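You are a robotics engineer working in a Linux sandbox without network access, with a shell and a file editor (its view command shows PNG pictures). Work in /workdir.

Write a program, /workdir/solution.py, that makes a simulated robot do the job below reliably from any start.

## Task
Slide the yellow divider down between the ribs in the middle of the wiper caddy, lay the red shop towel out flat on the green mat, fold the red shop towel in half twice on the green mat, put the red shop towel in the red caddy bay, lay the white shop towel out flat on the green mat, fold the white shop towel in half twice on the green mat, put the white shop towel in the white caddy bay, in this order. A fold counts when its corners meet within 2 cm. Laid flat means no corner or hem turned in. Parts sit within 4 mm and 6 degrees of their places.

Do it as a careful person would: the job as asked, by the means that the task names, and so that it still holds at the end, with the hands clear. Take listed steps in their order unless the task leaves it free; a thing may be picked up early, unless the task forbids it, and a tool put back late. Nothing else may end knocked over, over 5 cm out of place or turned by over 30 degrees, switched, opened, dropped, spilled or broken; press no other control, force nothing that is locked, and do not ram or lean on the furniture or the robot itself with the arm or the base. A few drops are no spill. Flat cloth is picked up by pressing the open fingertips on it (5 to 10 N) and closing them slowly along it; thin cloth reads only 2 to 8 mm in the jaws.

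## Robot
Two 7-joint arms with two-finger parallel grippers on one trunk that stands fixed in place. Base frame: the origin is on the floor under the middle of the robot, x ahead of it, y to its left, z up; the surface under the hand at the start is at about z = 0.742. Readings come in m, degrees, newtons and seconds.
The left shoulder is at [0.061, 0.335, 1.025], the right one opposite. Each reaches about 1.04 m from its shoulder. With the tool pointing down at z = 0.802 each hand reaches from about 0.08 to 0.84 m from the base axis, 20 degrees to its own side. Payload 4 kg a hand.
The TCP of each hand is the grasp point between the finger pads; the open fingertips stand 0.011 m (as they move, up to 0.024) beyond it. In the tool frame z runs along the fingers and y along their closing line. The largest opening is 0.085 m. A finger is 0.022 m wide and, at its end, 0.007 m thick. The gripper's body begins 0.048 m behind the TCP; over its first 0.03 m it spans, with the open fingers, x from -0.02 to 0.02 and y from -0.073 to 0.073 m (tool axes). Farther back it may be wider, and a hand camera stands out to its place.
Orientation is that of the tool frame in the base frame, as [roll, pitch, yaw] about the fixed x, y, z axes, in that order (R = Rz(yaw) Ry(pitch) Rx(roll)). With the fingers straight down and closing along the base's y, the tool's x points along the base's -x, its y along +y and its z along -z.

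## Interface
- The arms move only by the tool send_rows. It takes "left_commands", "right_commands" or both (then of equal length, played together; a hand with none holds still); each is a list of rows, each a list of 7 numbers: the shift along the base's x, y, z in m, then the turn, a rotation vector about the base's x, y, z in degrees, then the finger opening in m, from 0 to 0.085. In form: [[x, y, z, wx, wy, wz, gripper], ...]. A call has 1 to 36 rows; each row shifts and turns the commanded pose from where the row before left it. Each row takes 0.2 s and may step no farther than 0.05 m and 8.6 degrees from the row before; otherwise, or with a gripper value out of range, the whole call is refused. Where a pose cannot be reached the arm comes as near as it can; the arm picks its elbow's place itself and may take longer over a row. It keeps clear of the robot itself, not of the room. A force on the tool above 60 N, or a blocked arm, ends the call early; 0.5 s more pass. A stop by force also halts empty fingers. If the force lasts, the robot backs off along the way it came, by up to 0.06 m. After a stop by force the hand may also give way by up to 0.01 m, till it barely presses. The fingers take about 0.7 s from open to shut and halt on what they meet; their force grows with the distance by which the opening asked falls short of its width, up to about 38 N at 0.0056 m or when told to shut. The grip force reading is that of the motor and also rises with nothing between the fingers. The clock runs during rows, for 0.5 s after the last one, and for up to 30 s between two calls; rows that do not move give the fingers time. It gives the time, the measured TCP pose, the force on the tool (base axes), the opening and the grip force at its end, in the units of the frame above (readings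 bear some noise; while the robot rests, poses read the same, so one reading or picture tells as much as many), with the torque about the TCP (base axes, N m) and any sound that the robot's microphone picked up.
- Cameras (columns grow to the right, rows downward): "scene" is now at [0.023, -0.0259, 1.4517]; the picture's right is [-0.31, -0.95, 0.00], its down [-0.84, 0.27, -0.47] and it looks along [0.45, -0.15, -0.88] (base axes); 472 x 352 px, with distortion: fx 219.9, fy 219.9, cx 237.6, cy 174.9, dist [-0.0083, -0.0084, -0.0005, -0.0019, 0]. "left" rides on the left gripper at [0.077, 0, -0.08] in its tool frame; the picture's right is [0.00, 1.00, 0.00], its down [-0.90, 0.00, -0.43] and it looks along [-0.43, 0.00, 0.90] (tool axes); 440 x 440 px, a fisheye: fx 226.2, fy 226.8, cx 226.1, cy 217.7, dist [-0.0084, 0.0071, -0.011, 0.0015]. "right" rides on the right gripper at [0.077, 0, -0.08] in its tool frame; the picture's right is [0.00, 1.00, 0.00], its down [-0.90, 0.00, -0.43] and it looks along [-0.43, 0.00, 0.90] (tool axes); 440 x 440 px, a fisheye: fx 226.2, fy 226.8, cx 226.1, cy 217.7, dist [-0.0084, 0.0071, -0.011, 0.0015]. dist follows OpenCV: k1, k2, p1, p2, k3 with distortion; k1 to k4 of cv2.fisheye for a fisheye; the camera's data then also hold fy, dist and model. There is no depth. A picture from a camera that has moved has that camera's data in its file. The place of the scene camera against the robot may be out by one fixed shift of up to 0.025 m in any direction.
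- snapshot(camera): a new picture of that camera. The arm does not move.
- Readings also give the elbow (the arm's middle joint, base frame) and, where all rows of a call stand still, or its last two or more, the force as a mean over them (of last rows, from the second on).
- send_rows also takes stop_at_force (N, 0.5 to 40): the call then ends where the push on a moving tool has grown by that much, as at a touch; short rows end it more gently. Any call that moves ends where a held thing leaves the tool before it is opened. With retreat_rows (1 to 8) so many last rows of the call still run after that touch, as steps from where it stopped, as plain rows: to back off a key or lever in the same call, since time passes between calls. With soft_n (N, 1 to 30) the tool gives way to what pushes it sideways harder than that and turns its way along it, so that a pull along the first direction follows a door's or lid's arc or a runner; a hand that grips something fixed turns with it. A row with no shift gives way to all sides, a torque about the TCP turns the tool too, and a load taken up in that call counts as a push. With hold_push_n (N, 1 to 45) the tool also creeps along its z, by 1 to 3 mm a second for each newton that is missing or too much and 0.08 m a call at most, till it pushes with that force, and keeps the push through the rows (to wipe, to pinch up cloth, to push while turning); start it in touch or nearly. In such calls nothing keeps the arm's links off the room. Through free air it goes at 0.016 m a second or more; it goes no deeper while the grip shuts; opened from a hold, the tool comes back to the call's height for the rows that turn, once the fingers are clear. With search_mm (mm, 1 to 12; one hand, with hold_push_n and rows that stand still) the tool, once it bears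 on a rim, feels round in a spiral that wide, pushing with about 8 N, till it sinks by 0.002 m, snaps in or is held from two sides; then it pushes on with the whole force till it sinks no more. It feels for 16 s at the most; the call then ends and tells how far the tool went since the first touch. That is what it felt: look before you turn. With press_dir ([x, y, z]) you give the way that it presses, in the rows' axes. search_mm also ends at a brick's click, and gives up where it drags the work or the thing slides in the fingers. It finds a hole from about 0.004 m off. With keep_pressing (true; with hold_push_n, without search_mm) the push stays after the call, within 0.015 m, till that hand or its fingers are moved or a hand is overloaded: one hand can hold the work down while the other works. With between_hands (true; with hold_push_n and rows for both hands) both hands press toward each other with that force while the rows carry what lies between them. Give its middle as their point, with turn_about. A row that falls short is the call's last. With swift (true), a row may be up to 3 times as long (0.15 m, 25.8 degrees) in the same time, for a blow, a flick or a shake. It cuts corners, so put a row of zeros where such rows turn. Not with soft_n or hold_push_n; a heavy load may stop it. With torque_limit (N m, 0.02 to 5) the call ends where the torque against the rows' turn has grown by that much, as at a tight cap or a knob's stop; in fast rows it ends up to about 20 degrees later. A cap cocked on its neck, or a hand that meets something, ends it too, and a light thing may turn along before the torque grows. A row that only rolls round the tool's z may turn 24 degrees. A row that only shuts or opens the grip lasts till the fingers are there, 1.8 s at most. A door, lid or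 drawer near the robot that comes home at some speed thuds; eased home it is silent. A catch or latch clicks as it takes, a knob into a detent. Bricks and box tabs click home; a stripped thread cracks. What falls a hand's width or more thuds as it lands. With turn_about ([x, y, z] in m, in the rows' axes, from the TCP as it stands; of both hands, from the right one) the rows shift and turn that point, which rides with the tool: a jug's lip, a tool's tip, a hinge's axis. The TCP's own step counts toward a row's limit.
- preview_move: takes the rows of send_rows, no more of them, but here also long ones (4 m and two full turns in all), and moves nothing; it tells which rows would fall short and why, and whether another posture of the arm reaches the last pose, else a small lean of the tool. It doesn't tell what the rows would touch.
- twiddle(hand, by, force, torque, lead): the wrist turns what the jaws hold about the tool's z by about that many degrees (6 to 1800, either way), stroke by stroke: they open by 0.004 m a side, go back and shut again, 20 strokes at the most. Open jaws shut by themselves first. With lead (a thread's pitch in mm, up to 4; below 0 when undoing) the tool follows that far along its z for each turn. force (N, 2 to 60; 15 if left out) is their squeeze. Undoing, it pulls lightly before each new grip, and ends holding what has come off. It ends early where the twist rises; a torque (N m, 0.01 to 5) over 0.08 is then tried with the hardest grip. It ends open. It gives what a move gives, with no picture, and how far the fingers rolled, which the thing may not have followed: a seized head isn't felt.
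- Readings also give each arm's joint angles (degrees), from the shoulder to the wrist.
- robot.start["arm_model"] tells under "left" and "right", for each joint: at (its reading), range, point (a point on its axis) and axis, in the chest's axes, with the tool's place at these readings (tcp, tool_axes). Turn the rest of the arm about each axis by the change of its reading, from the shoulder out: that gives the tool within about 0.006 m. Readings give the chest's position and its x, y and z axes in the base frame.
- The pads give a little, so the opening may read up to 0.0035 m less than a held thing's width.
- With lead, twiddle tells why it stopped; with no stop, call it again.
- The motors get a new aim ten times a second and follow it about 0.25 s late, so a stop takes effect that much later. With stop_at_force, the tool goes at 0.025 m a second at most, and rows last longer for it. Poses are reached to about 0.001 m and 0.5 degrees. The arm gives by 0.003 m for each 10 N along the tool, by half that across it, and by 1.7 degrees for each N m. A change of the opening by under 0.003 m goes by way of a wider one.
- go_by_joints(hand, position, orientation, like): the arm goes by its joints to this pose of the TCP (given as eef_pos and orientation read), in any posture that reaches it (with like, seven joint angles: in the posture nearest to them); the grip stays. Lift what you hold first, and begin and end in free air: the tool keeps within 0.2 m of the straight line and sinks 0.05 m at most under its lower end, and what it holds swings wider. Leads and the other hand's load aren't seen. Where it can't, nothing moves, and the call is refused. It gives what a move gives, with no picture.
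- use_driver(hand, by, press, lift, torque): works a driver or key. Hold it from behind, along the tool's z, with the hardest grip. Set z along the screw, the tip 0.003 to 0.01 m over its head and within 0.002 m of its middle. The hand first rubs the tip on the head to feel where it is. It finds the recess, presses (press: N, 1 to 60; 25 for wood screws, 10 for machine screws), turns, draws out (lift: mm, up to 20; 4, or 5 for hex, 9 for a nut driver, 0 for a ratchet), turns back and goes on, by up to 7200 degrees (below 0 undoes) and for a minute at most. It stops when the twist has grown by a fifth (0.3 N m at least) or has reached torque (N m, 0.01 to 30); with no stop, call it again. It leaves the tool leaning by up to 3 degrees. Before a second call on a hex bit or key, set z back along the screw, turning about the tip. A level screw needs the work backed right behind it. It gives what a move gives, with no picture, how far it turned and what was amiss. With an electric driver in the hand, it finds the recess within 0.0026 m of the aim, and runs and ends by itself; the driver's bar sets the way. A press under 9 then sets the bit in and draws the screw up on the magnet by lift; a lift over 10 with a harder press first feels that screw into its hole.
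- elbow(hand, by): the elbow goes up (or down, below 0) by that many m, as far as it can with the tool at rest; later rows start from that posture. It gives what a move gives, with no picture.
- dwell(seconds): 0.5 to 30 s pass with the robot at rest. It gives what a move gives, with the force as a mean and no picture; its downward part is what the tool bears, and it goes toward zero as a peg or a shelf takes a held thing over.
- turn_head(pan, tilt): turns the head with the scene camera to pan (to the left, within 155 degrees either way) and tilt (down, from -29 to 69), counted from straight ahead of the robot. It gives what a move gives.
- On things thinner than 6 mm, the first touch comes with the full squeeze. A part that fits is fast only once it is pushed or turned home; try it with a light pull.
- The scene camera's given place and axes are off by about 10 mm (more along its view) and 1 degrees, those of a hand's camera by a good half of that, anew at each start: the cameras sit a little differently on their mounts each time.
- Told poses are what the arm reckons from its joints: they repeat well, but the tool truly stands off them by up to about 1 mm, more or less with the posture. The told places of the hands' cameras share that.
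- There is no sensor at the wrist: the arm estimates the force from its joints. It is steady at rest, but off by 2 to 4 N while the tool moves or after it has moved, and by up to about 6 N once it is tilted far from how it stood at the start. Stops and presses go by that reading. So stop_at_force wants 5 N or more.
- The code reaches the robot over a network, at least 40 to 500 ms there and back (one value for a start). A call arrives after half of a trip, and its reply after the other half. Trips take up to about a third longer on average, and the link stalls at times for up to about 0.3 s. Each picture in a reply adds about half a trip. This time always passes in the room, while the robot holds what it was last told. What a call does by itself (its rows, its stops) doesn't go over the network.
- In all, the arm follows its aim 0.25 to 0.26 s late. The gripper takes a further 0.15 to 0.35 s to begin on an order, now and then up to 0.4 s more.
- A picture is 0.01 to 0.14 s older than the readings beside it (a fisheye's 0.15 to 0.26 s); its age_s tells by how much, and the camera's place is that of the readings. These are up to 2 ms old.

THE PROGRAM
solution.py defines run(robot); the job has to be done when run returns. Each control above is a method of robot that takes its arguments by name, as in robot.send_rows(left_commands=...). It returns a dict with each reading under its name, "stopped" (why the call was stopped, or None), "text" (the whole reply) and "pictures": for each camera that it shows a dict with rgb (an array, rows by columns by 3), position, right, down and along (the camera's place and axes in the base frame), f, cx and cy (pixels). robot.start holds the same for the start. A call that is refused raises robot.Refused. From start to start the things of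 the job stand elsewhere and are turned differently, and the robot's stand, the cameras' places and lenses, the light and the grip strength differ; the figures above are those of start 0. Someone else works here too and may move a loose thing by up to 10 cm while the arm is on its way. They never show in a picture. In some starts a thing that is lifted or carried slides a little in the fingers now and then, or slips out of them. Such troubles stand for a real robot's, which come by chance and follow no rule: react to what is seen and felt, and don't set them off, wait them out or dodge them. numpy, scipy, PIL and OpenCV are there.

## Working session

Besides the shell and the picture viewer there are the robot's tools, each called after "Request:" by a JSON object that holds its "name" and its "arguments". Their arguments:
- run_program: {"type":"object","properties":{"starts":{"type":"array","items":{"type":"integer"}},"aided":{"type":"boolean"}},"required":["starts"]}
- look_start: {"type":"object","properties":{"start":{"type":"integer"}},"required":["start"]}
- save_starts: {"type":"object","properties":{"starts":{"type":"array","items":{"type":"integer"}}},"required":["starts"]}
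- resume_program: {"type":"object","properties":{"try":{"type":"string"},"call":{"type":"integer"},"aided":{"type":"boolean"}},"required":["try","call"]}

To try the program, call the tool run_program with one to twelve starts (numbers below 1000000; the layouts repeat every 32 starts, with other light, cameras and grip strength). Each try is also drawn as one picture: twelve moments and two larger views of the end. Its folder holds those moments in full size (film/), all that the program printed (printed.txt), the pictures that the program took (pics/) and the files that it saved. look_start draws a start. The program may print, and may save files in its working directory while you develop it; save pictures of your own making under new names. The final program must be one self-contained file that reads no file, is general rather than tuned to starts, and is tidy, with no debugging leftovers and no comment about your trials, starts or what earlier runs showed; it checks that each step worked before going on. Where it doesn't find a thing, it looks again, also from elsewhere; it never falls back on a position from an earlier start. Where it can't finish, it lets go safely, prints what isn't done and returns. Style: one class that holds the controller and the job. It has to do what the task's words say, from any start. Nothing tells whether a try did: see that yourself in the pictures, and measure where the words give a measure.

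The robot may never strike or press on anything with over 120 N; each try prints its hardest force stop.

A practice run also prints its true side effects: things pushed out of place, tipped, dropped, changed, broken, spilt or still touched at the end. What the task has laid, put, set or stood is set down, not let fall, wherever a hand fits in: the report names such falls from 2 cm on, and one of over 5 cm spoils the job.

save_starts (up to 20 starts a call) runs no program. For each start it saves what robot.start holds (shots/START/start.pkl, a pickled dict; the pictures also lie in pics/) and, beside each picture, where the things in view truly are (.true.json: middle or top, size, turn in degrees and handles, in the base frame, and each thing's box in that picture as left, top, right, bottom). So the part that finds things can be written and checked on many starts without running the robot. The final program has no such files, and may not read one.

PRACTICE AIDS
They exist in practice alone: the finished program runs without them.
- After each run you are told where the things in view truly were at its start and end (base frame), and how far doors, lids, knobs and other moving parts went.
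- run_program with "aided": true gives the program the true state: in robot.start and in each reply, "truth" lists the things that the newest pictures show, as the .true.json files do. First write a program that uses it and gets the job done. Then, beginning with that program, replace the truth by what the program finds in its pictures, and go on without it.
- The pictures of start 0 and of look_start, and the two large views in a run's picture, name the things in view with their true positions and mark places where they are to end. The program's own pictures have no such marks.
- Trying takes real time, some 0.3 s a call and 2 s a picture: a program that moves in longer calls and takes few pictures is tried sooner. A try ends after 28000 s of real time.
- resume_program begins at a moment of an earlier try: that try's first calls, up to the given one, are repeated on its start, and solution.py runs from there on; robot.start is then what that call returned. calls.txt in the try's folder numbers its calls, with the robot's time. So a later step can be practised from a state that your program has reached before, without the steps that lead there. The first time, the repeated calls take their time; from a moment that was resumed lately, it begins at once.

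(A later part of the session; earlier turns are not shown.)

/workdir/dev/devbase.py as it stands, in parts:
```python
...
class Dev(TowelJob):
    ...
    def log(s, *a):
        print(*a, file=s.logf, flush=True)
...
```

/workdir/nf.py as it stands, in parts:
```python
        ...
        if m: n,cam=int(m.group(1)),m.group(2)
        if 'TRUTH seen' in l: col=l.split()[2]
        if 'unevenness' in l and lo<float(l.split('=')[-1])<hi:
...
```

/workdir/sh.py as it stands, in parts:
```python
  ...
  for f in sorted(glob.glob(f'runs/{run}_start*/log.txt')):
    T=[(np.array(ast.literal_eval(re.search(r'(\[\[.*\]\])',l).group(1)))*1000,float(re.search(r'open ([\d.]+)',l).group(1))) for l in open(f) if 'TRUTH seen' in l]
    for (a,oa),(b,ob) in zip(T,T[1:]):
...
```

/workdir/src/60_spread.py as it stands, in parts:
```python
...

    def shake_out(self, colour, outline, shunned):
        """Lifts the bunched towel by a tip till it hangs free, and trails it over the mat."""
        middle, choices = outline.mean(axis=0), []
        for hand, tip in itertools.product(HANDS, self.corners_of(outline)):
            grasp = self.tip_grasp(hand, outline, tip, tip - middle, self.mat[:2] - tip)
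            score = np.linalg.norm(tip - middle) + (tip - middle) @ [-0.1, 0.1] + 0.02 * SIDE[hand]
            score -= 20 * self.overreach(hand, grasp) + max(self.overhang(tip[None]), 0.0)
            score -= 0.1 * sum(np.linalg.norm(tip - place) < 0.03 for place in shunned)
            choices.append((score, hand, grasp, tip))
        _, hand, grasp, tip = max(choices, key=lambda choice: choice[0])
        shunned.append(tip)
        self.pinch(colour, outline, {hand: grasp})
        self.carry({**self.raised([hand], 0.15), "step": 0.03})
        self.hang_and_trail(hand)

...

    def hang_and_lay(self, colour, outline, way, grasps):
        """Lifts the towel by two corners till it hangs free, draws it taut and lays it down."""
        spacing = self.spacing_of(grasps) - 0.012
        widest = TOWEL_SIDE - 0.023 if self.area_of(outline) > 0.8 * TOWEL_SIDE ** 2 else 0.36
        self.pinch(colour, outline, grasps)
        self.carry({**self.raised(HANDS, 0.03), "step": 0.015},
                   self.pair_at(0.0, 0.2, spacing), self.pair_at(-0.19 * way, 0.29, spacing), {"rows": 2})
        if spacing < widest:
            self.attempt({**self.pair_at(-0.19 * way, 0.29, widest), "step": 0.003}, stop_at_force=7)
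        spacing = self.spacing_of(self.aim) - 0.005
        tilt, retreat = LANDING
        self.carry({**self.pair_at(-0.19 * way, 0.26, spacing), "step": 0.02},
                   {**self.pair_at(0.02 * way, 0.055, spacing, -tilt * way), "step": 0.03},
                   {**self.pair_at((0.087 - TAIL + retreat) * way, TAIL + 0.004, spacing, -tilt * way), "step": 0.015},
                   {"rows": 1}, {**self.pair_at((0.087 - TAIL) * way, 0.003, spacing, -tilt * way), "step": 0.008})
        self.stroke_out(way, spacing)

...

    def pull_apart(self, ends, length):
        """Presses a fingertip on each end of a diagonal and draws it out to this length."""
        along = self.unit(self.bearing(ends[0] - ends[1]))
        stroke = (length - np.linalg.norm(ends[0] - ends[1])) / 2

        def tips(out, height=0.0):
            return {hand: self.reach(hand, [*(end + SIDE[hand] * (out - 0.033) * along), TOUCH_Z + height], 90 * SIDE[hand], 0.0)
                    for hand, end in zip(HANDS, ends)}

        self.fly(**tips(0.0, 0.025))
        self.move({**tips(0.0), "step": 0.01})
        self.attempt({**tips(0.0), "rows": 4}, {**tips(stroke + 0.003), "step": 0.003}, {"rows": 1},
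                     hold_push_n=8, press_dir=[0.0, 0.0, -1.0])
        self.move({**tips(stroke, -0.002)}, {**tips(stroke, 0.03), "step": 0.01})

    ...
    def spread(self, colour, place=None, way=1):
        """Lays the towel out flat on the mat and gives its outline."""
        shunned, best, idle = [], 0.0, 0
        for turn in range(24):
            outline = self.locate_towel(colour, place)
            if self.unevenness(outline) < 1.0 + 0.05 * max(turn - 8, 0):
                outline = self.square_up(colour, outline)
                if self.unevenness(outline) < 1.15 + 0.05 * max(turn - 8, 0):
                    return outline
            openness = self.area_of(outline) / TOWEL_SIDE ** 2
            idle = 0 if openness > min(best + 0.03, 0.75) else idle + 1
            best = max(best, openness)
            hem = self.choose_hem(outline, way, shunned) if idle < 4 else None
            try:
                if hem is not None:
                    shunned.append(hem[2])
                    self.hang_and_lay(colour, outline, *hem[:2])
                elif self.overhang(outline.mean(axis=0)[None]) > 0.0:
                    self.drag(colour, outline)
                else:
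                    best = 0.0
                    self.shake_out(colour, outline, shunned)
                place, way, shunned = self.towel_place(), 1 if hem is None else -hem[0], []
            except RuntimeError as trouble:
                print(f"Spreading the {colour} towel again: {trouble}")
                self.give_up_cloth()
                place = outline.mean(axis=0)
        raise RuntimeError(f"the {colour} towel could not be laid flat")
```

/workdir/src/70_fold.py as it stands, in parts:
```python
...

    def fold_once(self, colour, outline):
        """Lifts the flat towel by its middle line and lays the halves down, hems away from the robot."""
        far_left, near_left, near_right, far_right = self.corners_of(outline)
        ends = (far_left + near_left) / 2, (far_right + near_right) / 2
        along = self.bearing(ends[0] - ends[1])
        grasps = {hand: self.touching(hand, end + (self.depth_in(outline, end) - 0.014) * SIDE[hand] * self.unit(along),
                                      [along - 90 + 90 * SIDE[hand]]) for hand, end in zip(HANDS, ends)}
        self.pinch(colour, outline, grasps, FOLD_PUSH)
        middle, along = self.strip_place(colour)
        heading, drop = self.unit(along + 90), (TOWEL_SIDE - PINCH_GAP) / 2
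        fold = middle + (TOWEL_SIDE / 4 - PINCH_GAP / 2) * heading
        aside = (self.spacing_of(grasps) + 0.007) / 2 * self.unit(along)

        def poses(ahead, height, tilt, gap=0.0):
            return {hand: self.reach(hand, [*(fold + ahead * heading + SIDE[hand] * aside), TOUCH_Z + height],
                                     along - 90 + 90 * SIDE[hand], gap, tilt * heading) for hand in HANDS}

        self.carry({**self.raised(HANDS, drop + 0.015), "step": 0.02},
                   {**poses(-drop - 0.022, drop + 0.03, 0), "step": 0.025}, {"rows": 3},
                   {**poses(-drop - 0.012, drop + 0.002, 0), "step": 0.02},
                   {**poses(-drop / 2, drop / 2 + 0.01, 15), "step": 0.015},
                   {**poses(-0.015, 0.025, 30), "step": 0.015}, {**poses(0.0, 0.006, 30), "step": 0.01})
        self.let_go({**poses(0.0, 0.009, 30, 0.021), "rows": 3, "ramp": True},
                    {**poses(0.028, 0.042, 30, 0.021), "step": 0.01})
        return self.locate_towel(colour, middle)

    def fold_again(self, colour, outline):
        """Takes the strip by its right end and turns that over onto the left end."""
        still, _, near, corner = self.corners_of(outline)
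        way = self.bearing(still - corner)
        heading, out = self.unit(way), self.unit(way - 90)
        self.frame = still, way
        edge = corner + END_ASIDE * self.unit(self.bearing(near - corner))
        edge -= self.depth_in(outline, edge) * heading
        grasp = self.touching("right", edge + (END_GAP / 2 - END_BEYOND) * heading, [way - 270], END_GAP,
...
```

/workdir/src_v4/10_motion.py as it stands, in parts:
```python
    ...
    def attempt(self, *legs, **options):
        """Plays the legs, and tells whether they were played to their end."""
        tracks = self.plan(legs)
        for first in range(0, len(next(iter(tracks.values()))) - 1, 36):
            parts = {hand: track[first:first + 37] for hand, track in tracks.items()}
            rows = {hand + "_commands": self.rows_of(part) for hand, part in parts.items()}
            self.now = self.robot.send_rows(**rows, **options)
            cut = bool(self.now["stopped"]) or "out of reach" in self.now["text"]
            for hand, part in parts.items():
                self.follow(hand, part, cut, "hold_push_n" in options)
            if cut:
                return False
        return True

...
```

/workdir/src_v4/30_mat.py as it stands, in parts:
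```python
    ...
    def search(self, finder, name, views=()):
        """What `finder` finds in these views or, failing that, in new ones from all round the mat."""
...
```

Request:
{"name": "run_program", "arguments": {"starts": [0,1,2,3,6,8,9,14,15,18,21,23], "aided": true}}

```text
start 0: the program ran to its end; ended at 600 s after 204 calls; force stops 0; side effects: none; picture: runs/047_start0/film.png
truly, at the start (base frame, m): yellow divider middle [0.709, -0.208, 0.774], turned -84.0 degrees; red shop towel middle [0.43, 0.181, 0.754], its own corners [[0.352, 0.239, 0.746], [0.381, 0.156, 0.766], [0.532, 0.128, 0.741], [0.481, 0.27, 0.741]], 28% lying open; green mat top [0.483, -0.14, 0.742], turned -90.0 degrees; red caddy bay top [0.62, -0.475, 0.744], turned -90.0 degrees; white shop towel middle [0.657, 0.178, 0.751], its own corners [[0.567, 0.087, 0.741], [0.718, 0.078, 0.741], [0.767, 0.245, 0.741], [0.629, 0.257, 0.759]], 33% lying open; white caddy bay top [0.42, -0.475, 0.744], turned -90.0 degrees; wiper caddy middle [0.52, -0.475, 0.762], turned -90.0 degrees; divider rest middle [0.709, -0.208, 0.751], turned -84.0 degrees
truly, at the end (base frame, m): yellow divider middle [0.709, -0.208, 0.774], turned -84.0 degrees; red shop towel middle [0.5, -0.093, 0.743], its own corners [[0.631, -0.263, 0.743], [0.343, -0.231, 0.743], [0.37, 0.066, 0.742], [0.664, 0.029, 0.748]], 99% lying open; green mat top [0.483, -0.14, 0.742], turned -90.0 degrees; red caddy bay top [0.62, -0.475, 0.744], turned -90.0 degrees; white shop towel middle [0.657, 0.176, 0.751], its own corners [[0.588, 0.062, 0.742], [0.718, 0.078, 0.741], [0.767, 0.245, 0.741], [0.629, 0.256, 0.76]], 35% lying open; white caddy bay top [0.42, -0.475, 0.744],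 turned -90.0 degrees; wiper caddy middle [0.52, -0.475, 0.762], turned -90.0 degrees

start 1: the program ran to its end; ended at 588 s after 240 calls; force stops 0; side effects: none; picture: runs/047_start1/film.png
truly, at the start (base frame, m): yellow divider middle [0.764, -0.128, 0.774], turned -91.0 degrees; red shop towel middle [0.404, 0.232, 0.754], its own corners [[0.333, 0.3, 0.747], [0.352, 0.215, 0.766], [0.497, 0.167, 0.741], [0.465, 0.313, 0.741]], 27% lying open; green mat top [0.483, -0.09, 0.742], turned -90.0 degrees; red caddy bay top [0.62, -0.425, 0.744], turned -90.0 degrees; white shop towel middle [0.653, 0.291, 0.751], its own corners [[0.562, 0.201, 0.741], [0.713, 0.191, 0.741], [0.751, 0.347, 0.741], [0.627, 0.369, 0.76]], 33% lying open; white caddy bay top [0.42, -0.425, 0.744], turned -90.0 degrees; wiper caddy middle [0.52, -0.425, 0.762], turned -90.0 degrees; divider rest middle [0.764, -0.128, 0.751], turned -91.0 degrees
truly, at the end (base frame, m): yellow divider middle [0.764, -0.128, 0.774], turned -91.0 degrees; red shop towel middle [0.52, -0.053, 0.745], its own corners [[0.394, 0.11, 0.743], [0.362, -0.178, 0.743], [0.653, -0.211, 0.743], [0.657, 0.07, 0.743]], 90% lying open; green mat top [0.483, -0.09, 0.742], turned -90.0 degrees; red caddy bay top [0.62, -0.425, 0.744], turned -90.0 degrees; white shop towel middle [0.421, -0.423, 0.748], its own corners [[0.503, -0.383, 0.758], [0.493, -0.356, 0.746], [0.49, -0.346, 0.748], [0.486, -0.346, 0.746]], 28% lying open; white caddy bay top [0.42, -0.425, 0.744], turned -90.0 degrees; wiper caddy middle [0.52, -0.425, 0.762], turned -90.0 degrees

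start 2: the program ran to its end; ended at 701 s after 284 calls; force stops 0; side effects: none; picture: runs/047_start2/film.png
truly, at the start (base frame, m): yellow divider middle [0.848, -0.038, 0.774], turned -89.0 degrees; red shop towel middle [0.525, 0.362, 0.754], its own corners [[0.45, 0.425, 0.747], [0.475, 0.34, 0.766], [0.622, 0.301, 0.741], [0.58, 0.447, 0.741]], 27% lying open; green mat top [0.583, -0.04, 0.742], turned -90.0 degrees; red caddy bay top [0.72, -0.375, 0.744], turned -90.0 degrees; white shop towel middle [0.758, 0.326, 0.751], its own corners [[0.697, 0.214, 0.742], [0.844, 0.247, 0.741], [0.828, 0.402, 0.74], [0.708, 0.394, 0.759]], 33% lying open; white caddy bay top [0.52, -0.375, 0.744], turned -90.0 degrees; wiper caddy middle [0.62, -0.375, 0.762], turned -90.0 degrees
truly, at the end (base frame, m): yellow divider middle [0.848, -0.038, 0.774], turned -89.0 degrees; red shop towel middle [0.714, -0.382, 0.75], its own corners [[0.779, -0.297, 0.745], [0.773, -0.305, 0.749], [0.773, -0.298, 0.758], [0.753, -0.323, 0.755]], 24% lying open; green mat top [0.583, -0.04, 0.742], turned -90.0 degrees; red caddy bay top [0.721, -0.381, 0.744], turned -91.0 degrees; white shop towel middle [0.758, 0.326, 0.751], its own corners [[0.698, 0.21, 0.741], [0.844, 0.247, 0.741], [0.828, 0.402, 0.74], [0.708, 0.394, 0.759]], 34% lying open; white caddy bay top [0.521, -0.378, 0.744], turned -91.0 degrees; wiper caddy middle [0.621, -0.379, 0.762], turned -91.0 degrees
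Spreading the red towel again: a pinch on the red towel caught nothing

start 3: the program ran to its end; ended at 631 s after 233 calls; force stops 0; side effects: none; picture: runs/047_start3/film.png
truly, at the start (base frame, m): yellow divider middle [0.84, -0.081, 0.774], turned -69.0 degrees; red shop towel middle [0.538, 0.328, 0.754], its own corners [[0.468, 0.396, 0.746], [0.486, 0.31, 0.767], [0.632, 0.263, 0.741], [0.599, 0.41, 0.741]], 27% lying open; green mat top [0.583, -0.04, 0.742], turned -90.0 degrees; red caddy bay top [0.72, -0.375, 0.744], turned -90.0 degrees; white shop towel middle [0.779, 0.315, 0.751], its own corners [[0.72, 0.202, 0.741], [0.866, 0.238, 0.741], [0.857, 0.402, 0.741], [0.728, 0.383, 0.76]], 33% lying open; white caddy bay top [0.52, -0.375, 0.744], turned -90.0 degrees; wiper caddy middle [0.62, -0.375, 0.762], turned -90.0 degrees
truly, at the end (base frame, m): yellow divider middle [0.84, -0.081, 0.774], turned -69.0 degrees; red shop towel middle [0.538, 0.328, 0.754], its own corners [[0.468, 0.396, 0.746], [0.486, 0.31, 0.767], [0.63, 0.255, 0.741], [0.599, 0.41, 0.741]], 28% lying open; green mat top [0.583, -0.04, 0.742], turned -90.0 degrees; red caddy bay top [0.72, -0.375, 0.744], turned -90.0 degrees; white shop towel middle [0.536, -0.018, 0.75], its own corners [[0.602, -0.01, 0.746], [0.595, 0.079, 0.747], [0.583, 0.08, 0.744], [0.595, -0.146, 0.743]], 34% lying open; white caddy bay top [0.52, -0.375, 0.744], turned -90.0 degrees; wiper caddy middle [0.62, -0.375, 0.762], turned -90.0 degrees
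Spreading the white towel again: stopped in row 5 (left hand): the held thing left the tool; the commanded pose is now the measured one
Spreading the white towel again: a pinch on the white towel caught nothing

start 6: the program ran to its end; ended at 565 s after 199 calls; force stops 0; side effects: none; picture: runs/047_start6/film.png
truly, at the start (base frame, m): yellow divider middle [0.821, -0.046, 0.774], turned -90.0 degrees; red shop towel middle [0.474, 0.388, 0.754], its own corners [[0.406, 0.459, 0.746], [0.421, 0.371, 0.767], [0.564, 0.318, 0.741], [0.539, 0.466, 0.741]], 28% lying open; green mat top [0.582, 0.01, 0.742], turned -90.0 degrees; red caddy bay top [0.72, -0.325, 0.744], turned -90.0 degrees; white shop towel middle [0.75, 0.337, 0.751], its own corners [[0.651, 0.256, 0.742], [0.799, 0.232, 0.741], [0.852, 0.384, 0.741], [0.729, 0.419, 0.759]], 33% lying open; white caddy bay top [0.52, -0.325, 0.744], turned -90.0 degrees
truly, at the end (base frame, m): yellow divider middle [0.821, -0.046, 0.774], turned -90.0 degrees; red shop towel middle [0.643, 0.028, 0.746], its own corners [[0.45, 0.115, 0.753], [0.735, 0.131, 0.75], [0.739, -0.153, 0.754], [0.7, 0.065, 0.744]], 50% lying open; green mat top [0.582, 0.01, 0.742], turned -90.0 degrees; red caddy bay top [0.72, -0.325, 0.744], turned -90.0 degrees; white shop towel middle [0.75, 0.337, 0.751], its own corners [[0.651, 0.256, 0.742], [0.799, 0.232, 0.741], [0.852, 0.384, 0.741], [0.729, 0.419, 0.759]], 33% lying open; white caddy bay top [0.52, -0.325, 0.744], turned -90.0 degrees; wiper caddy middle [0.62, -0.325, 0.762], turned -90.0 degrees
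Spreading the red towel again: a pinch on the red towel caught nothing

start 8: the program ran to its end; ended at 606 s after 229 calls; force stops 1, the hardest at 60 N; side effects: none; picture: runs/047_start8/film.png
truly, at the start (base frame, m): yellow divider middle [0.854, -0.209, 0.774], turned -92.0 degrees; red shop towel middle [0.518, 0.114, 0.754], its own corners [[0.467, 0.198, 0.747], [0.463, 0.11, 0.767], [0.59, 0.025, 0.741], [0.598, 0.176, 0.741]], 28% lying open; green mat top [0.583, -0.19, 0.742], turned -90.0 degrees; red caddy bay top [0.72, -0.525, 0.744], turned -90.0 degrees; white shop towel middle [0.782, 0.15, 0.751], its own corners [[0.675, 0.08, 0.741], [0.819, 0.039, 0.741], [0.889, 0.185, 0.741], [0.771, 0.233, 0.76]], 33% lying open; white caddy bay top [0.52, -0.525, 0.744], turned -90.0 degrees; wiper caddy middle [0.62, -0.525, 0.762], turned -90.0 degrees; divider rest middle [0.854, -0.209, 0.751], turned -92.0 degrees
truly, at the end (base frame, m): yellow divider middle [0.854, -0.209, 0.774], turned -92.0 degrees; red shop towel middle [0.57, -0.112, 0.748], its own corners [[0.595, 0.005, 0.743], [0.657, -0.219, 0.762], [0.623, -0.058, 0.758], [0.591, 0.003, 0.75]], 33% lying open; green mat top [0.583, -0.19, 0.742], turned -90.0 degrees; red caddy bay top [0.72, -0.525, 0.744], turned -90.0 degrees; white shop towel middle [0.782, 0.15, 0.751], its own corners [[0.675, 0.08, 0.741], [0.819, 0.039, 0.741], [0.889, 0.185, 0.741], [0.771, 0.233, 0.76]], 33% lying open; white caddy bay top [0.52, -0.525, 0.744], turned -90.0 degrees; wiper caddy middle [0.62, -0.525, 0.762], turned -90.0 degrees

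start 9: the program ran to its end; ended at 582 s after 200 calls; force stops 0; side effects: none; picture: runs/047_start9/film.png
truly, at the start (base frame, m): yellow divider middle [0.777, -0.09, 0.774], turned -87.0 degrees; red shop towel middle [0.486, 0.334, 0.754], its own corners [[0.401, 0.383, 0.747], [0.44, 0.304, 0.767], [0.593, 0.293, 0.741], [0.527, 0.427, 0.741]], 27% lying open; green mat top [0.533, -0.04, 0.742], turned -90.0 degrees; red caddy bay top [0.67, -0.375, 0.744], turned -90.0 degrees; white shop towel middle [0.725, 0.263, 0.751], its own corners [[0.642, 0.167, 0.741], [0.793, 0.169, 0.741], [0.83, 0.339, 0.741], [0.692, 0.339, 0.76]], 33% lying open; white caddy bay top [0.47, -0.375, 0.744], turned -90.0 degrees; wiper caddy middle [0.57, -0.375, 0.762], turned -90.0 degrees
truly, at the end (base frame, m): yellow divider middle [0.777, -0.09, 0.774], turned -87.0 degrees; red shop towel middle [0.486, 0.334, 0.754], its own corners [[0.402, 0.383, 0.747], [0.44, 0.304, 0.767], [0.593, 0.286, 0.741], [0.527, 0.427, 0.741]], 28% lying open; green mat top [0.533, -0.04, 0.742], turned -90.0 degrees; red caddy bay top [0.67, -0.375, 0.744], turned -90.0 degrees; white shop towel middle [0.531, -0.031, 0.746], its own corners [[0.661, -0.184, 0.743], [0.682, 0.096, 0.743], [0.384, 0.112, 0.743], [0.461, -0.114, 0.743]], 86% lying open; white caddy bay top [0.47, -0.375, 0.744], turned -90.0 degrees; wiper caddy middle [0.57, -0.375, 0.762], turned -90.0 degrees
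Spreading the white towel again: a pinch on the white towel caught nothing

start 14: the program ran to its end; ended at 592 s after 225 calls; force stops 0; side effects: none; picture: runs/047_start14/film.png
truly, at the start (base frame, m): yellow divider middle [0.775, 0.025, 0.774], turned -104.0 degrees; red shop towel middle [0.444, 0.368, 0.754], its own corners [[0.36, 0.42, 0.747], [0.397, 0.34, 0.767], [0.549, 0.323, 0.741], [0.487, 0.46, 0.741]], 27% lying open; green mat top [0.533, 0.01, 0.742], turned -90.0 degrees; red caddy bay top [0.67, -0.325, 0.744], turned -90.0 degrees; white shop towel middle [0.734, 0.416, 0.751], its own corners [[0.71, 0.291, 0.741], [0.84, 0.365, 0.741], [0.785, 0.519, 0.741], [0.665, 0.467, 0.76]], 34% lying open; white caddy bay top [0.47, -0.325, 0.744], turned -90.0 degrees; wiper caddy middle [0.57, -0.325, 0.762], turned -90.0 degrees
truly, at the end (base frame, m): yellow divider middle [0.775, 0.025, 0.774], turned -104.0 degrees; red shop towel middle [0.605, 0.015, 0.745], its own corners [[0.697, 0.158, 0.743], [0.65, -0.127, 0.743], [0.653, -0.112, 0.747], [0.65, 0.181, 0.743]], 51% lying open; green mat top [0.533, 0.01, 0.742], turned -90.0 degrees; red caddy bay top [0.67, -0.325, 0.744], turned -90.0 degrees; white shop towel middle [0.734, 0.416, 0.751], its own corners [[0.71, 0.291, 0.741], [0.84, 0.365, 0.741], [0.785, 0.519, 0.741], [0.665, 0.467, 0.76]], 34% lying open; white caddy bay top [0.47, -0.325, 0.744], turned -90.0 degrees; wiper caddy middle [0.57, -0.325, 0.762], turned -90.0 degrees

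start 15: the program ran to its end; ended at 580 s after 233 calls; force stops 0; side effects: none; picture: runs/047_start15/film.png
truly, at the start (base frame, m): yellow divider middle [0.788, -0.224, 0.774], turned -115.0 degrees; red shop towel middle [0.486, 0.179, 0.754], its own corners [[0.413, 0.244, 0.747], [0.435, 0.159, 0.767], [0.582, 0.117, 0.741], [0.544, 0.263, 0.741]], 27% lying open; green mat top [0.533, -0.14, 0.742], turned -90.0 degrees; red caddy bay top [0.67, -0.475, 0.744], turned -90.0 degrees; white shop towel middle [0.759, 0.221, 0.751], its own corners [[0.714, 0.101, 0.742], [0.855, 0.154, 0.741], [0.826, 0.315, 0.741], [0.701, 0.283, 0.76]], 34% lying open; white caddy bay top [0.47, -0.475, 0.744], turned -90.0 degrees; wiper caddy middle [0.57, -0.475, 0.762], turned -90.0 degrees; divider rest middle [0.788, -0.224, 0.751], turned -115.0 degrees
truly, at the end (base frame, m): yellow divider middle [0.788, -0.224, 0.774], turned -115.0 degrees; red shop towel middle [0.559, -0.11, 0.748], its own corners [[0.463, 0.02, 0.743], [0.517, -0.144, 0.744], [0.625, -0.247, 0.743], [0.691, 0.022, 0.75]], 69% lying open; green mat top [0.533, -0.14, 0.742], turned -90.0 degrees; red caddy bay top [0.67, -0.475, 0.744], turned -90.0 degrees; white shop towel middle [0.469, -0.474, 0.749], its own corners [[0.541, -0.389, 0.745], [0.535, -0.394, 0.746], [0.55, -0.417, 0.745], [0.55, -0.438, 0.745]], 27% lying open; white caddy bay top [0.47, -0.475, 0.744], turned -90.0 degrees; wiper caddy middle [0.57, -0.475, 0.762], turned -90.0 degrees

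start 18: the program ran to its end; ended at 563 s after 188 calls; force stops 0; side effects: none; picture: runs/047_start18/film.png
truly, at the start (base frame, m): yellow divider middle [0.799, -0.27, 0.774], turned -96.0 degrees; red shop towel middle [0.477, 0.166, 0.754], its own corners [[0.423, 0.249, 0.747], [0.422, 0.16, 0.767], [0.553, 0.081, 0.741], [0.555, 0.232, 0.741]], 27% lying open; green mat top [0.533, -0.19, 0.742], turned -90.0 degrees; red caddy bay top [0.67, -0.525, 0.744], turned -90.0 degrees; white shop towel middle [0.716, 0.172, 0.751], its own corners [[0.666, 0.054, 0.742], [0.808, 0.1, 0.741], [0.796, 0.272, 0.741], [0.66, 0.238, 0.759]], 33% lying open; white caddy bay top [0.47, -0.525, 0.744], turned -90.0 degrees; wiper caddy middle [0.57, -0.525, 0.762], turned -90.0 degrees
truly, at the end (base frame, m): yellow divider middle [0.799, -0.27, 0.774], turned -96.0 degrees; red shop towel middle [0.533, -0.17, 0.744], its own corners [[0.381, -0.013, 0.743], [0.382, -0.313, 0.743], [0.672, -0.32, 0.743], [0.66, -0.037, 0.753]], 98% lying open; green mat top [0.533, -0.19, 0.742], turned -90.0 degrees; red caddy bay top [0.67, -0.525, 0.744], turned -90.0 degrees; white shop towel middle [0.716, 0.172, 0.751], its own corners [[0.666, 0.054, 0.742], [0.808, 0.1, 0.741], [0.796, 0.272, 0.741], [0.66, 0.238, 0.759]], 33% lying open; white caddy bay top [0.47, -0.525, 0.744], turned -90.0 degrees; wiper caddy middle [0.57, -0.525, 0.762], turned -90.0 degrees

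start 21: the program ran to its end; ended at 618 s after 232 calls; force stops 0; side effects: none; picture: runs/047_start21/film.png
truly, at the start (base frame, m): yellow divider middle [0.859, -0.176, 0.774], turned -70.0 degrees; red shop towel middle [0.545, 0.285, 0.754], its own corners [[0.467, 0.346, 0.747], [0.496, 0.262, 0.766], [0.645, 0.229, 0.741], [0.597, 0.372, 0.741]], 27% lying open; green mat top [0.583, -0.09, 0.742], turned -90.0 degrees; red caddy bay top [0.72, -0.425, 0.744], turned -90.0 degrees; white shop towel middle [0.793, 0.301, 0.751], its own corners [[0.719, 0.197, 0.741], [0.869, 0.212, 0.741], [0.881, 0.373, 0.741], [0.754, 0.377, 0.758]], 33% lying open; white caddy bay top [0.52, -0.425, 0.744], turned -90.0 degrees; wiper caddy middle [0.62, -0.425, 0.762], turned -90.0 degrees
truly, at the end (base frame, m): yellow divider middle [0.859, -0.176, 0.774], turned -70.0 degrees; red shop towel middle [0.562, -0.003, 0.748], its own corners [[0.586, 0.108, 0.743], [0.664, -0.045, 0.743], [0.596, 0.096, 0.752], [0.59, 0.108, 0.745]], 33% lying open; green mat top [0.583, -0.09, 0.742], turned -90.0 degrees; red caddy bay top [0.72, -0.425, 0.744], turned -90.0 degrees; white shop towel middle [0.514, -0.42, 0.749], its own corners [[0.592, -0.353, 0.758], [0.577, -0.34, 0.75], [0.573, -0.339, 0.747], [0.57, -0.342, 0.745]], 27% lying open; white caddy bay top [0.52, -0.425, 0.744], turned -90.0 degrees; wiper caddy middle [0.62, -0.425, 0.762], turned -90.0 degrees
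Spreading the white towel again: a pinch on the white towel caught nothing

start 23: the program ran to its end; ended at 518 s after 208 calls; force stops 0; side effects: none; picture: runs/047_start23/film.png
truly, at the start (base frame, m): yellow divider middle [0.757, -0.262, 0.774], turned -88.0 degrees; red shop towel middle [0.445, 0.104, 0.754], its own corners [[0.377, 0.175, 0.748], [0.392, 0.089, 0.767], [0.535, 0.034, 0.741], [0.509, 0.183, 0.741]], 27% lying open; green mat top [0.483, -0.19, 0.742], turned -90.0 degrees; red caddy bay top [0.62, -0.525, 0.744], turned -90.0 degrees; white shop towel middle [0.675, 0.201, 0.751], its own corners [[0.592, 0.104, 0.741], [0.742, 0.106, 0.741], [0.775, 0.268, 0.741], [0.641, 0.278, 0.76]], 33% lying open; white caddy bay top [0.42, -0.525, 0.744], turned -90.0 degrees; wiper caddy middle [0.52, -0.525, 0.762], turned -90.0 degrees; divider rest middle [0.757, -0.262, 0.751], turned -88.0 degrees
truly, at the end (base frame, m): yellow divider middle [0.757, -0.262, 0.774], turned -88.0 degrees; red shop towel middle [0.613, -0.527, 0.749], its own corners [[0.675, -0.436, 0.745], [0.679, -0.469, 0.75], [0.678, -0.458, 0.748], [0.666, -0.442, 0.75]], 27% lying open; green mat top [0.483, -0.19, 0.742], turned -90.0 degrees; red caddy bay top [0.62, -0.526, 0.744], turned -90.0 degrees; white shop towel middle [0.417, -0.529, 0.749], its own corners [[0.498, -0.479, 0.745], [0.489, -0.461, 0.745], [0.478, -0.451, 0.746], [0.47, -0.442, 0.746]], 29% lying open; white caddy bay top [0.42, -0.526, 0.744], turned -90.0 degrees; wiper caddy middle [0.52, -0.526, 0.762], turned -90.0 degrees
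```

```bash
cd /workdir; cat > sm.sh <<'E'
#!/bin/bash
# sm.sh run [starts] : one line per start
r=$1; shift; ss="$@"; [ -z "$ss" ] && ss=$(ls -d runs/${r}_start* | sed 's/.*start//' | sort -n)
for s in $ss; do echo -n "== $s "; python3 - runs/${r}_start$s/log.txt <<'P'
import re,sys
out='';n=0;t=0
for l in open(sys.argv[1]):
    m=re.match(r'\[(\d+)\]( t=([\d.]+))?',l)
    if m: n=m.group(1); t=m.group(3) or t
    if 'TRUTH seen' in l: out+=' |'+n+' '+re.search(r'open ([\d.]+)',l).group(1).lstrip('0')
    elif 'unevenness' in l:
        u=float(l.split('=')[-1])
        if u<4 and not out.endswith('u%.1f'%u): out+=' u%.1f'%u
    elif l.startswith('   DO '): out+=' '+{'hang_and_lay':'H','drag':'D','shake_out':'K','fold_once':'F1','fold_again':'F2','stow':'S','pull_apart':'P'}.get(l.split()[1],l.split()[1])+''.join(l.split()[2:]).replace('-1','-').replace('1','+')
    elif l.startswith('   PHASE ') and l.split()[1] in ('F1','F2','jogged','stowed'): out+=' ='+l.split()[3]
    elif 'TROUBLE' in l or re.match(r'\w+Error|DONE',l): out+=' <'+l.strip()[:70]+'>'
    if '!!' in l and 'changed by as much' not in l: out+=' !'+n+('lost' if 'left the tool' in l else 'reach' if 'out of reach' in l else '')
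print(out,'t',t)
P
done
E
./sm.sh 047
```

```text
== 0  |22 .28 D |32 .5 H+ |45 .88 u2.5 H- |58 .99 u0.8 F1 |68 .51 =6 F2 !77reach <TROUBLE the cloth could not be carried there> |82 .35 H+ |97 .35 H+ |111 .4 H+ |127 .48 H+ |143 .53 H+ |159 .48 H+ |175 .51 H- |189 .8 u3.9 H+ |203 .99 u1.6 H- <TimeoutError> t 600.0
== 1  |22 .33 D |36 .67 H+ |49 .96 u1.0 F1 |59 .51 =8 F2 =30 =31 S =42 |100 .28 D |110 .6 H+ |123 .94 u3.0 H- |136 .98 u0.9 F1 |146 .51 =10 F2 =181 =175 |179 .34 H+ |195 .29 H- |211 .33 H- |226 .45 H+ |239 .9 u2.5 H- <TimeoutError> t 587.9
== 2  |22 .27 D |32 .62 H+ |45 1.0 u1.1 F1 |55 .52 =9 F2 =134 =131 |83 .26 K |92 .26 K |102 .48 H- |115 .74 H+ |129 .97 u2.3 H- !140lost |143 1.0 u1.3 H+ |156 .99 u0.7 F1 |167 .5 =29 |169 .5 H+ |182 .98 u1.1 P |188 .95 u1.3 H- |201 .96 u1.2 H+ |214 .95 u1.6 H- |227 .98 u0.8 F1 |238 .51 =14 F2 =31 =27 S =38 |283 .34 D <TimeoutError> t 700.5
== 3  |22 .33 D |33 .74 H+ !39lost |42 .83 u3.9 H+ |56 .96 u1.2 H- |69 1.0 u0.5 F1 |79 .51 =15 F2 =191 =191 |110 .33 H- |125 .38 H+ |139 .71 H+ |152 .77 H+ |160 .73 H- |174 .76 H+ |191 .97 u1.0 F1 |201 .51 =15 F2 =231 =226 |232 .34 H+ <TimeoutError> t 630.6
== 6  |22 .28 D |32 .6 H+ |46 .94 u1.6 H- |59 .99 u0.9 F1 |69 .52 =14 F2 =153 =146 |96 .27 K |104 .28 K |114 .43 H- |127 .51 H- |142 .55 H- |155 .56 H- |170 .53 H- |183 .48 H+ |198 .5 K <TimeoutError> t 564.6
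== 8  |22 .28 D |32 .66 H+ |46 .86 u2.9 H- |59 .98 u0.8 P |65 .97 u1.0 F1 |75 .52 =9 F2 =251 =248 |106 .33 H+ |123 .39 H+ |139 .35 H- |153 .49 H+ |166 .94 u2.3 H- |179 .99 u0.7 P |185 .97 u0.9 F1 |197 .52 =7 F2 =237 !222 =233 |228 .33 H+ <TimeoutError> t 606.2
== 9  |22 .33 D |30 .35 D |40 .84 u3.1 H+ |54 .96 u1.3 H- |67 1.0 u0.6 P |73 .98 u0.9 F1 |83 .52 =6 F2 =189 =187 |115 .35 H+ |130 .36 H- |143 .5 H+ |156 .8 H+ |169 .76 H+ !181lost |184 .78 H+ |199 .86 H+ <TimeoutError> t 582.1
== 14  |22 .27 D |32 .48 H+ |45 .89 u3.0 H- |58 1.0 u0.7 F1 |69 .53 =29 |71 .53 H+ |85 .56 H+ |98 .97 u0.9 F1 |109 .51 =16 F2 =135 =132 |136 .28 K |146 .32 H- |162 .34 H+ |178 .38 H+ |193 .47 H- |209 .52 H+ |224 .51 H- <TimeoutError> t 591.9
== 15  |22 .34 D |32 .6 H+ |46 .98 u1.1 F1 |56 .51 =6 F2 =100 =102 |86 .25 K |99 .2 K |111 .34 H- |124 .7 H+ |137 .99 u1.2 H- |151 .99 u1.0 P |157 .98 u1.3 H+ |170 .96 u1.0 F1 |181 .5 =12 F2 =32 =29 S =50 |222 .3 D |232 .69 H+ <TimeoutError> t 579.9
== 18  |22 .27 D |33 .66 H+ |46 .91 u3.0 H- |59 .96 u0.9 P |65 .97 u1.0 F1 |76 .5 =34 |78 .5 H+ |91 .58 H+ |104 .57 H+ |118 .54 H+ |132 .54 H+ |145 .77 H- |159 .92 u2.1 H+ |173 .97 u1.5 H- |187 .98 u1.6 H+ <TimeoutError> t 563.3
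== 21  |22 .33 D |30 .35 D |42 .77 H+ |56 .98 u1.2 H- |69 1.0 u1.5 H+ |82 .97 u1.2 H- |95 1.0 u0.6 F1 |106 .52 =7 F2 =28 =16 S =28 |149 .27 D |159 .55 H+ |172 .66 H- |186 .97 u1.1 F1 |197 .52 =10 F2 =177 =172 |231 .33 H+ <TimeoutError> t 617.8
== 23  |22 .33 D |32 .68 H+ |45 .97 u1.1 F1 |55 .51 =9 F2 =19 =16 S =46 |99 .29 D |109 .6 H+ !121lost |124 .71 H+ !136lost |139 .95 u1.4 H- |152 .98 u0.8 P |158 .97 u1.2 F1 |168 .51 =5 F2 !180reach =30 =26 S =34 <DONE> t 518.4
```

```bash
cd /workdir; for s in 0 1 2 3 6 8 9 14 15 18 21 23; do grep "VAR\|PHASE" runs/047_start$s/log.txt | grep -v "PHASE laid\|PHASE taken" | awk -v s=$s '/VAR/{print s, $0; p=1; next} /PHASE F1/{f=$0; next} {if (p==1) {print f; p=0}; print}' | sed 's/  */ /g; s/PHASE //; s/END_//g; s/\. / /g; s/\.\]/]/g; s/open [0-9.]*//' | grep -v "^ jogged max [0-9][0-9][0-9]" | cut -c1-130; done
```

```text
0 VAR {'BEYOND': -0.007, 'LEAN': 5.0, 'TILT': 35.0, 'APEX': 0.11}
 F1 max 6 head [ 5 -1 -297 -293] out [ 1 0 -1 2] z [1 2 4 1] top 0.757  gap 85.1
 pinched max 286 head [ 5 -1 -280 -271] out [ 2 0 -21 -5] z [ 1 2 17 1] top 0.762  gap 2.1
 top max 281 head [ 5 -1 -192 -276] out [ 2 0 -30 -2] z [ 1 2 133 2] top 0.875  gap 2.1
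1 VAR {'BEYOND': 0.006, 'LEAN': 5.0, 'TILT': 35.0, 'APEX': 0.11}
 F1 max 8 head [ -8 -0 -294 -298] out [-2 1 1 -4] z [3 5 6 1] top 0.758  gap 85.1
 pinched max 277 head [ -8 -0 -277 -275] out [ -1 1 -7 -10] z [ 3 5 20 5] top 0.762  gap 3.6
 top max 215 head [ -8 -0 -177 -173] out [-1 1 -2 -2] z [ 3 5 128 109] top 0.875  gap 3.6
 F2 max 30 head [ -8 1 -5 -23] out [-1 1 10 7] z [ 2 3 1 21] top 0.765  gap 85.1
 jogged max 31 head [ -9 -4 -8 -25] out [-2 -2 11 9] z [ 1 2 1 21] top 0.765  gap 85.1
 lined max 43 head [ 0 3 -8 -37] out [0 3 6 0] z [ 1 3 1 19] top 0.776  gap 6.9
 in max 42 head [ 0 0 -10 -37] out [ 0 4 8 17] z [ 4 6 4 16] top 0.773  gap 6.9
 stowed max 42 head [ 0 0 -10 -37] out [ 0 4 7 17] z [ 4 6 4 16] top 0.766  gap 84.8
1 VAR {'BEYOND': 0.006, 'LEAN': 5.0, 'TILT': 35.0, 'APEX': 0.08}
 F1 max 10 head [ 4 -5 -297 -299] out [4 3 3 2] z [1 6 1 1] top 0.76  gap 85.1
 pinched max 300 head [ 5 -5 -291 -294] out [ 4 3 -9 -11] z [1 6 1 1] top 0.767  gap 6.9
 top max 298 head [ 5 -5 -293 -201] out [ 4 3 -5 -27] z [ 1 6 1 80] top 0.836  gap 2.0
 F2 max 181 head [ 5 -4 -171 -11] out [ 4 3 42 7] z [1 6 1 5] top 0.776  gap 85.1
2 VAR {'BEYOND': 0.006, 'LEAN': 2.0, 'TILT': 20.0, 'APEX': 0.11}
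 F1 max 9 head [ 6 1 -288 -297] out [-1 1 2 0] z [1 5 1 1] top 0.757  gap 85.1
 pinched max 303 head [ 3 -2 -286 -299] out [ -2 0 -8 -16] z [1 5 1 4] top 0.762  gap 2.3
 top max 228 head [ 3 -5 -181 -196] out [ -2 -1 -83 -8] z [ 1 5 48 111] top 0.865  gap 2.3
 F2 max 134 head [ 3 -5 -106 -98] out [ -2 -1 -79 -29] z [ 1 6 5 20] top 0.786  gap 84.8
2 VAR {'BEYOND': 0.006, 'LEAN': 2.0, 'TILT': 20.0, 'APEX': 0.08}
 F1 max 14 head [ 3 -11 -302 -297] out [ 3 8 -1 -2] z [1 3 3 1] top 0.757  gap 84.8
 pinched max 302 head [ -0 -15 -302 -298] out [ 2 6 -16 -30] z [1 4 6 1] top 0.763  gap 2.0
 top max 214 head [ -0 -15 -185 -199] out [ 2 6 -4 -44] z [ 1 4 87 67] top 0.838  gap 2.0
 F2 max 31 head [ -0 -13 -11 -19] out [ 2 6 7 -14] z [ 1 3 9 20] top 0.772  gap 85.1
 jogged max 27 head [ -2 -14 -12 -19] out [ 2 2 5 -11] z [ 1 2 3 18] top 0.771  gap 85.1
 lined max 39 head [ 0 -11 -8 -34] out [0 8 7 6] z [ 1 4 11 19] top 0.778  gap 2.3
 in max 38 head [ 0 -8 -2 -29] out [ 0 -6 -6 -23] z [ 3 7 17 13] top 0.779  gap 2.3
 stowed max 38 head [ 0 -8 -1 -26] out [ 0 -6 -6 -26] z [ 3 7 16 13] top 0.774  gap 84.8
3 VAR {'BEYOND': 0.006, 'LEAN': 5.0, 'TILT': 20.0, 'APEX': 0.08}
 F1 max 15 head [ 4 0 -287 -301] out [1 2 0 3] z [1 1 5 1] top 0.757  gap 85.3
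 pinched max 295 head [ 4 0 -262 -289] out [ 1 2 -13 -20] z [ 1 1 5 10] top 0.762  gap 1.6
 top max 299 head [ 4 0 -185 -295] out [ 1 2 -28 -8] z [ 1 1 67 8] top 0.832  gap 1.6
 F2 max 191 head [ 6 1 -63 -181] out [ 1 2 -35 40] z [ 1 1 37 1] top 0.779  gap 85.3
3 VAR {'BEYOND': -0.007, 'LEAN': 5.0, 'TILT': 20.0, 'APEX': 0.11}
 F1 max 15 head [ 6 1 -296 -288] out [-13 1 -1 -6] z [2 6 4 1] top 0.758  gap 85.3
 pinched max 287 head [ 6 1 -281 -259] out [-14 1 -26 -10] z [ 2 6 12 1] top 0.766  gap 2.0
 top max 277 head [ 6 0 -186 -271] out [-14 1 -6 -12] z [ 2 6 98 4] top 0.866  gap 2.0
 F2 max 231 head [ 6 1 -88 -225] out [-13 1 5 -4] z [2 6 4 1] top 0.783  gap 85.3
6 VAR {'BEYOND': 0.006, 'LEAN': 2.0, 'TILT': 20.0, 'APEX': 0.11}
 F1 max 14 head [ 15 2 -291 -287] out [-3 2 0 3] z [1 4 5 1] top 0.758  gap 85.0
 pinched max 296 head [ 13 -1 -283 -276] out [ -3 2 -12 -6] z [ 1 4 16 19] top 0.77  gap 2.0
 top max 237 head [ 13 -1 -199 -190] out [ -3 2 -19 -93] z [ 1 4 107 41] top 0.869  gap 2.0
 F2 max 153 head [ 13 -0 -7 -108] out [ -3 4 -25 -93] z [ 1 4 21 23] top 0.782  gap 85.0
8 VAR {'BEYOND': -0.007, 'LEAN': 5.0, 'TILT': 20.0, 'APEX': 0.11}
 F1 max 9 head [ 6 -0 -296 -295] out [-5 1 -1 1] z [1 4 2 1] top 0.758  gap 85.1
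 pinched max 290 head [ 6 -0 -283 -270] out [ -5 2 -27 -4] z [ 1 4 16 1] top 0.762  gap 1.9
 top max 279 head [ 6 -0 -204 -273] out [ -5 2 -40 -6] z [ 1 4 115 1] top 0.864  gap 1.9
 F2 max 251 head [ 6 -0 -36 -244] out [ -5 2 -14 -28] z [ 1 4 35 23] top 0.783  gap 85.1
8 VAR {'BEYOND': -0.007, 'LEAN': 2.0, 'TILT': 35.0, 'APEX': 0.08}
 F1 max 7 head [ 2 2 -295 -297] out [ 3 -4 2 2] z [1 2 2 1] top 0.757  gap 85.1
 pinched max 281 head [ 1 -1 -279 -270] out [ 2 -4 -8 -5] z [1 2 1 1] top 0.762  gap 1.9
 top max 277 head [ 1 -1 -183 -275] out [ 2 -4 -1 -9] z [ 1 2 75 1] top 0.835  gap 1.9
 F2 max 237 head [ 1 -1 -70 -234] out [ 2 -4 4 -17] z [ 1 2 17 20] top 0.778  gap 85.1
9 VAR {'BEYOND': 0.006, 'LEAN': 5.0, 'TILT': 20.0, 'APEX': 0.11}
 F1 max 6 head [ 2 4 -297 -298] out [2 1 1 5] z [1 1 6 2] top 0.758  gap 85.2
 pinched max 285 head [ 2 4 -276 -280] out [ 2 1 -15 -10] z [ 1 1 28 14] top 0.77  gap 1.9
 top max 295 head [ 2 4 -197 -291] out [ 2 1 -31 -2] z [ 1 1 112 11] top 0.868  gap 1.9
 F2 max 189 head [ 3 4 -6 -179] out [ 2 1 -8 45] z [1 1 3 1] top 0.774  gap 85.2
14 VAR {'BEYOND': 0.006, 'LEAN': 2.0, 'TILT': 20.0, 'APEX': 0.08}
 F1 max 16 head [ 8 3 -292 -294] out [ -1 2 -15 1] z [1 2 1 1] top 0.761  gap 84.8
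 pinched max 302 head [ 6 0 -276 -295] out [ -2 1 -33 -22] z [1 2 9 1] top 0.763  gap 2.0
 top max 224 head [ 6 0 -190 -202] out [ -2 1 -87 -14] z [ 1 2 24 82] top 0.844  gap 2.0
 F2 max 135 head [ 6 0 -108 -6] out [ -2 1 -74 11] z [1 2 8 3] top 0.778  gap 85.3
15 VAR {'BEYOND': -0.007, 'LEAN': 2.0, 'TILT': 20.0, 'APEX': 0.11}
 F1 max 6 head [ -3 0 -299 -294] out [-3 2 -1 -3] z [1 2 3 1] top 0.758  gap 85.3
 pinched max 279 head [ -3 -1 -249 -272] out [ -3 2 -30 -47] z [ 1 2 46 43] top 0.788  gap 2.4
 top max 223 head [ -3 -1 -183 -206] out [ -3 2 -4 -30] z [ 1 2 108 84] top 0.875  gap 2.4
 F2 max 100 head [ -3 -1 -72 -100] out [-3 2 4 -5] z [ 1 1 30 12] top 0.772  gap 85.3
15 VAR {'BEYOND': 0.006, 'LEAN': 5.0, 'TILT': 35.0, 'APEX': 0.08}
 F1 max 12 head [ 6 -1 -300 -297] out [ 2 -8 -1 -4] z [1 3 2 1] top 0.765  gap 85.3
 pinched max 295 head [ 6 -1 -284 -288] out [ 2 -8 -17 -17] z [ 1 3 30 9] top 0.772  gap 3.6
 top max 205 head [ 6 -1 -173 -179] out [ 2 -8 0 -6] z [ 1 3 95 87] top 0.844  gap 3.6
 F2 max 32 head [ 6 2 -11 -23] out [ 2 -5 8 7] z [ 1 3 1 14] top 0.771  gap 85.3
 jogged max 29 head [ 6 2 -11 -22] out [-0 -5 8 6] z [1 3 1 6] top 0.77  gap 85.3
 lined max 44 head [ 0 -3 -25 -44] out [ 0 -6 4 -3] z [1 2 1 5] top 0.783  gap 2.4
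 in max 52 head [ 0 -5 -28 -52] out [ 0 -6 8 7] z [3 4 3 4] top 0.78  gap 2.4
 stowed max 50 head [ 0 -5 -28 -49] out [ 0 -6 9 9] z [3 4 3 3] top 0.772  gap 85.3
21 VAR {'BEYOND': 0.006, 'LEAN': 2.0, 'TILT': 20.0, 'APEX': 0.11}
 F1 max 7 head [ -6 -0 -301 -308] out [-3 -0 -2 0] z [1 4 3 2] top 0.758  gap 85.2
 pinched max 292 head [ -9 -3 -289 -294] out [ -3 -0 -16 -24] z [1 4 8 1] top 0.767  gap 3.2
 top max 207 head [ -9 -3 -184 -185] out [-3 -0 -7 -5] z [ 1 4 105 102] top 0.883  gap 3.2
 F2 max 28 head [ -9 -3 -2 -13] out [-3 -0 10 12] z [ 1 3 7 24] top 0.766  gap 85.2
 jogged max 16 head [-9 -2 -1 -5] out [-4 -5 1 3] z [ 1 1 1 14] top 0.761  gap 85.2
 lined max 16 head [0 7 5 0] out [0 1 4 8] z [ 1 2 3 15] top 0.789  gap 2.4
 in max 27 head [ 0 3 2 -10] out [ 0 3 7 21] z [ 3 5 8 16] top 0.784  gap 2.4
 stowed max 28 head [ 0 3 2 -11] out [ 0 3 7 22] z [ 3 5 8 16] top 0.777  gap 85.2
21 VAR {'BEYOND': 0.006, 'LEAN': 5.0, 'TILT': 20.0, 'APEX': 0.11}
 F1 max 10 head [ 8 1 -291 -297] out [-3 2 -9 -0] z [1 3 1 1] top 0.76  gap 84.8
 pinched max 297 head [ 8 2 -271 -289] out [ -3 1 -12 -11] z [1 3 1 1] top 0.768  gap 2.0
 top max 282 head [ 8 2 -274 -196] out [ -3 1 -7 -22] z [ 1 3 15 118] top 0.876  gap 2.0
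 F2 max 177 head [ 8 3 -167 -13] out [-3 1 21 5] z [ 1 4 1 11] top 0.775  gap 85.2
23 VAR {'BEYOND': 0.006, 'LEAN': 2.0, 'TILT': 35.0, 'APEX': 0.08}
 F1 max 9 head [ -4 2 -291 -296] out [-2 0 1 -5] z [1 2 6 2] top 0.758  gap 85.3
 pinched max 284 head [ -4 2 -281 -281] out [ -2 0 -9 -10] z [ 1 2 14 8] top 0.766  gap 3.6
 top max 202 head [ -4 2 -178 -178] out [-2 0 -2 -1] z [ 1 2 92 82] top 0.85  gap 3.6
 F2 max 19 head [ -4 4 -6 -12] out [-2 1 8 9] z [1 1 1 7] top 0.764  gap 85.3
 jogged max 16 head [ -5 1 -8 -12] out [-3 -1 8 8] z [1 1 1 2] top 0.764  gap 85.3
 lined max 28 head [ 0 0 -13 -27] out [0 5 8 7] z [1 1 1 2] top 0.778  gap 2.4
 in max 46 head [ 0 -9 -19 -37] out [ 0 7 18 28] z [4 4 3 3] top 0.777  gap 2.4
 stowed max 46 head [ 0 -9 -19 -37] out [ 0 8 19 28] z [4 4 3 3] top 0.768  gap 85.3
23 VAR {'BEYOND': 0.006, 'LEAN': 2.0, 'TILT': 35.0, 'APEX': 0.11}
 F1 max 5 head [ 7 5 -294 -293] out [ 2 -2 2 2] z [1 3 2 1] top 0.757  gap 85.3
 pinched max 296 head [ 4 2 -288 -291] out [ 1 -1 -20 -15] z [ 1 3 22 1] top 0.766  gap 3.2
 top max 222 head [ 4 2 -180 -191] out [ 1 -1 -4 -8] z [ 1 3 126 102] top 0.879  gap 3.2
 F2 max 30 head [ 5 2 -11 -21] out [ 1 -1 12 12] z [ 1 4 4 12] top 0.771  gap 84.8
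 jogged max 26 head [ 2 2 -12 -20] out [-3 -4 8 9] z [1 5 2 4] top 0.77  gap 85.3
 lined max 33 head [ 0 -5 -17 -27] out [ 0 -2 14 19] z [1 5 5 6] top 0.779  gap 2.8
 in max 35 head [ 0 -7 -23 -34] out [ 0 -10 3 5] z [3 7 6 8] top 0.779  gap 2.8
 stowed max 34 head [ 0 -6 -22 -33] out [ 0 -9 3 4] z [3 8 6 8] top 0.775  gap 85.3
```

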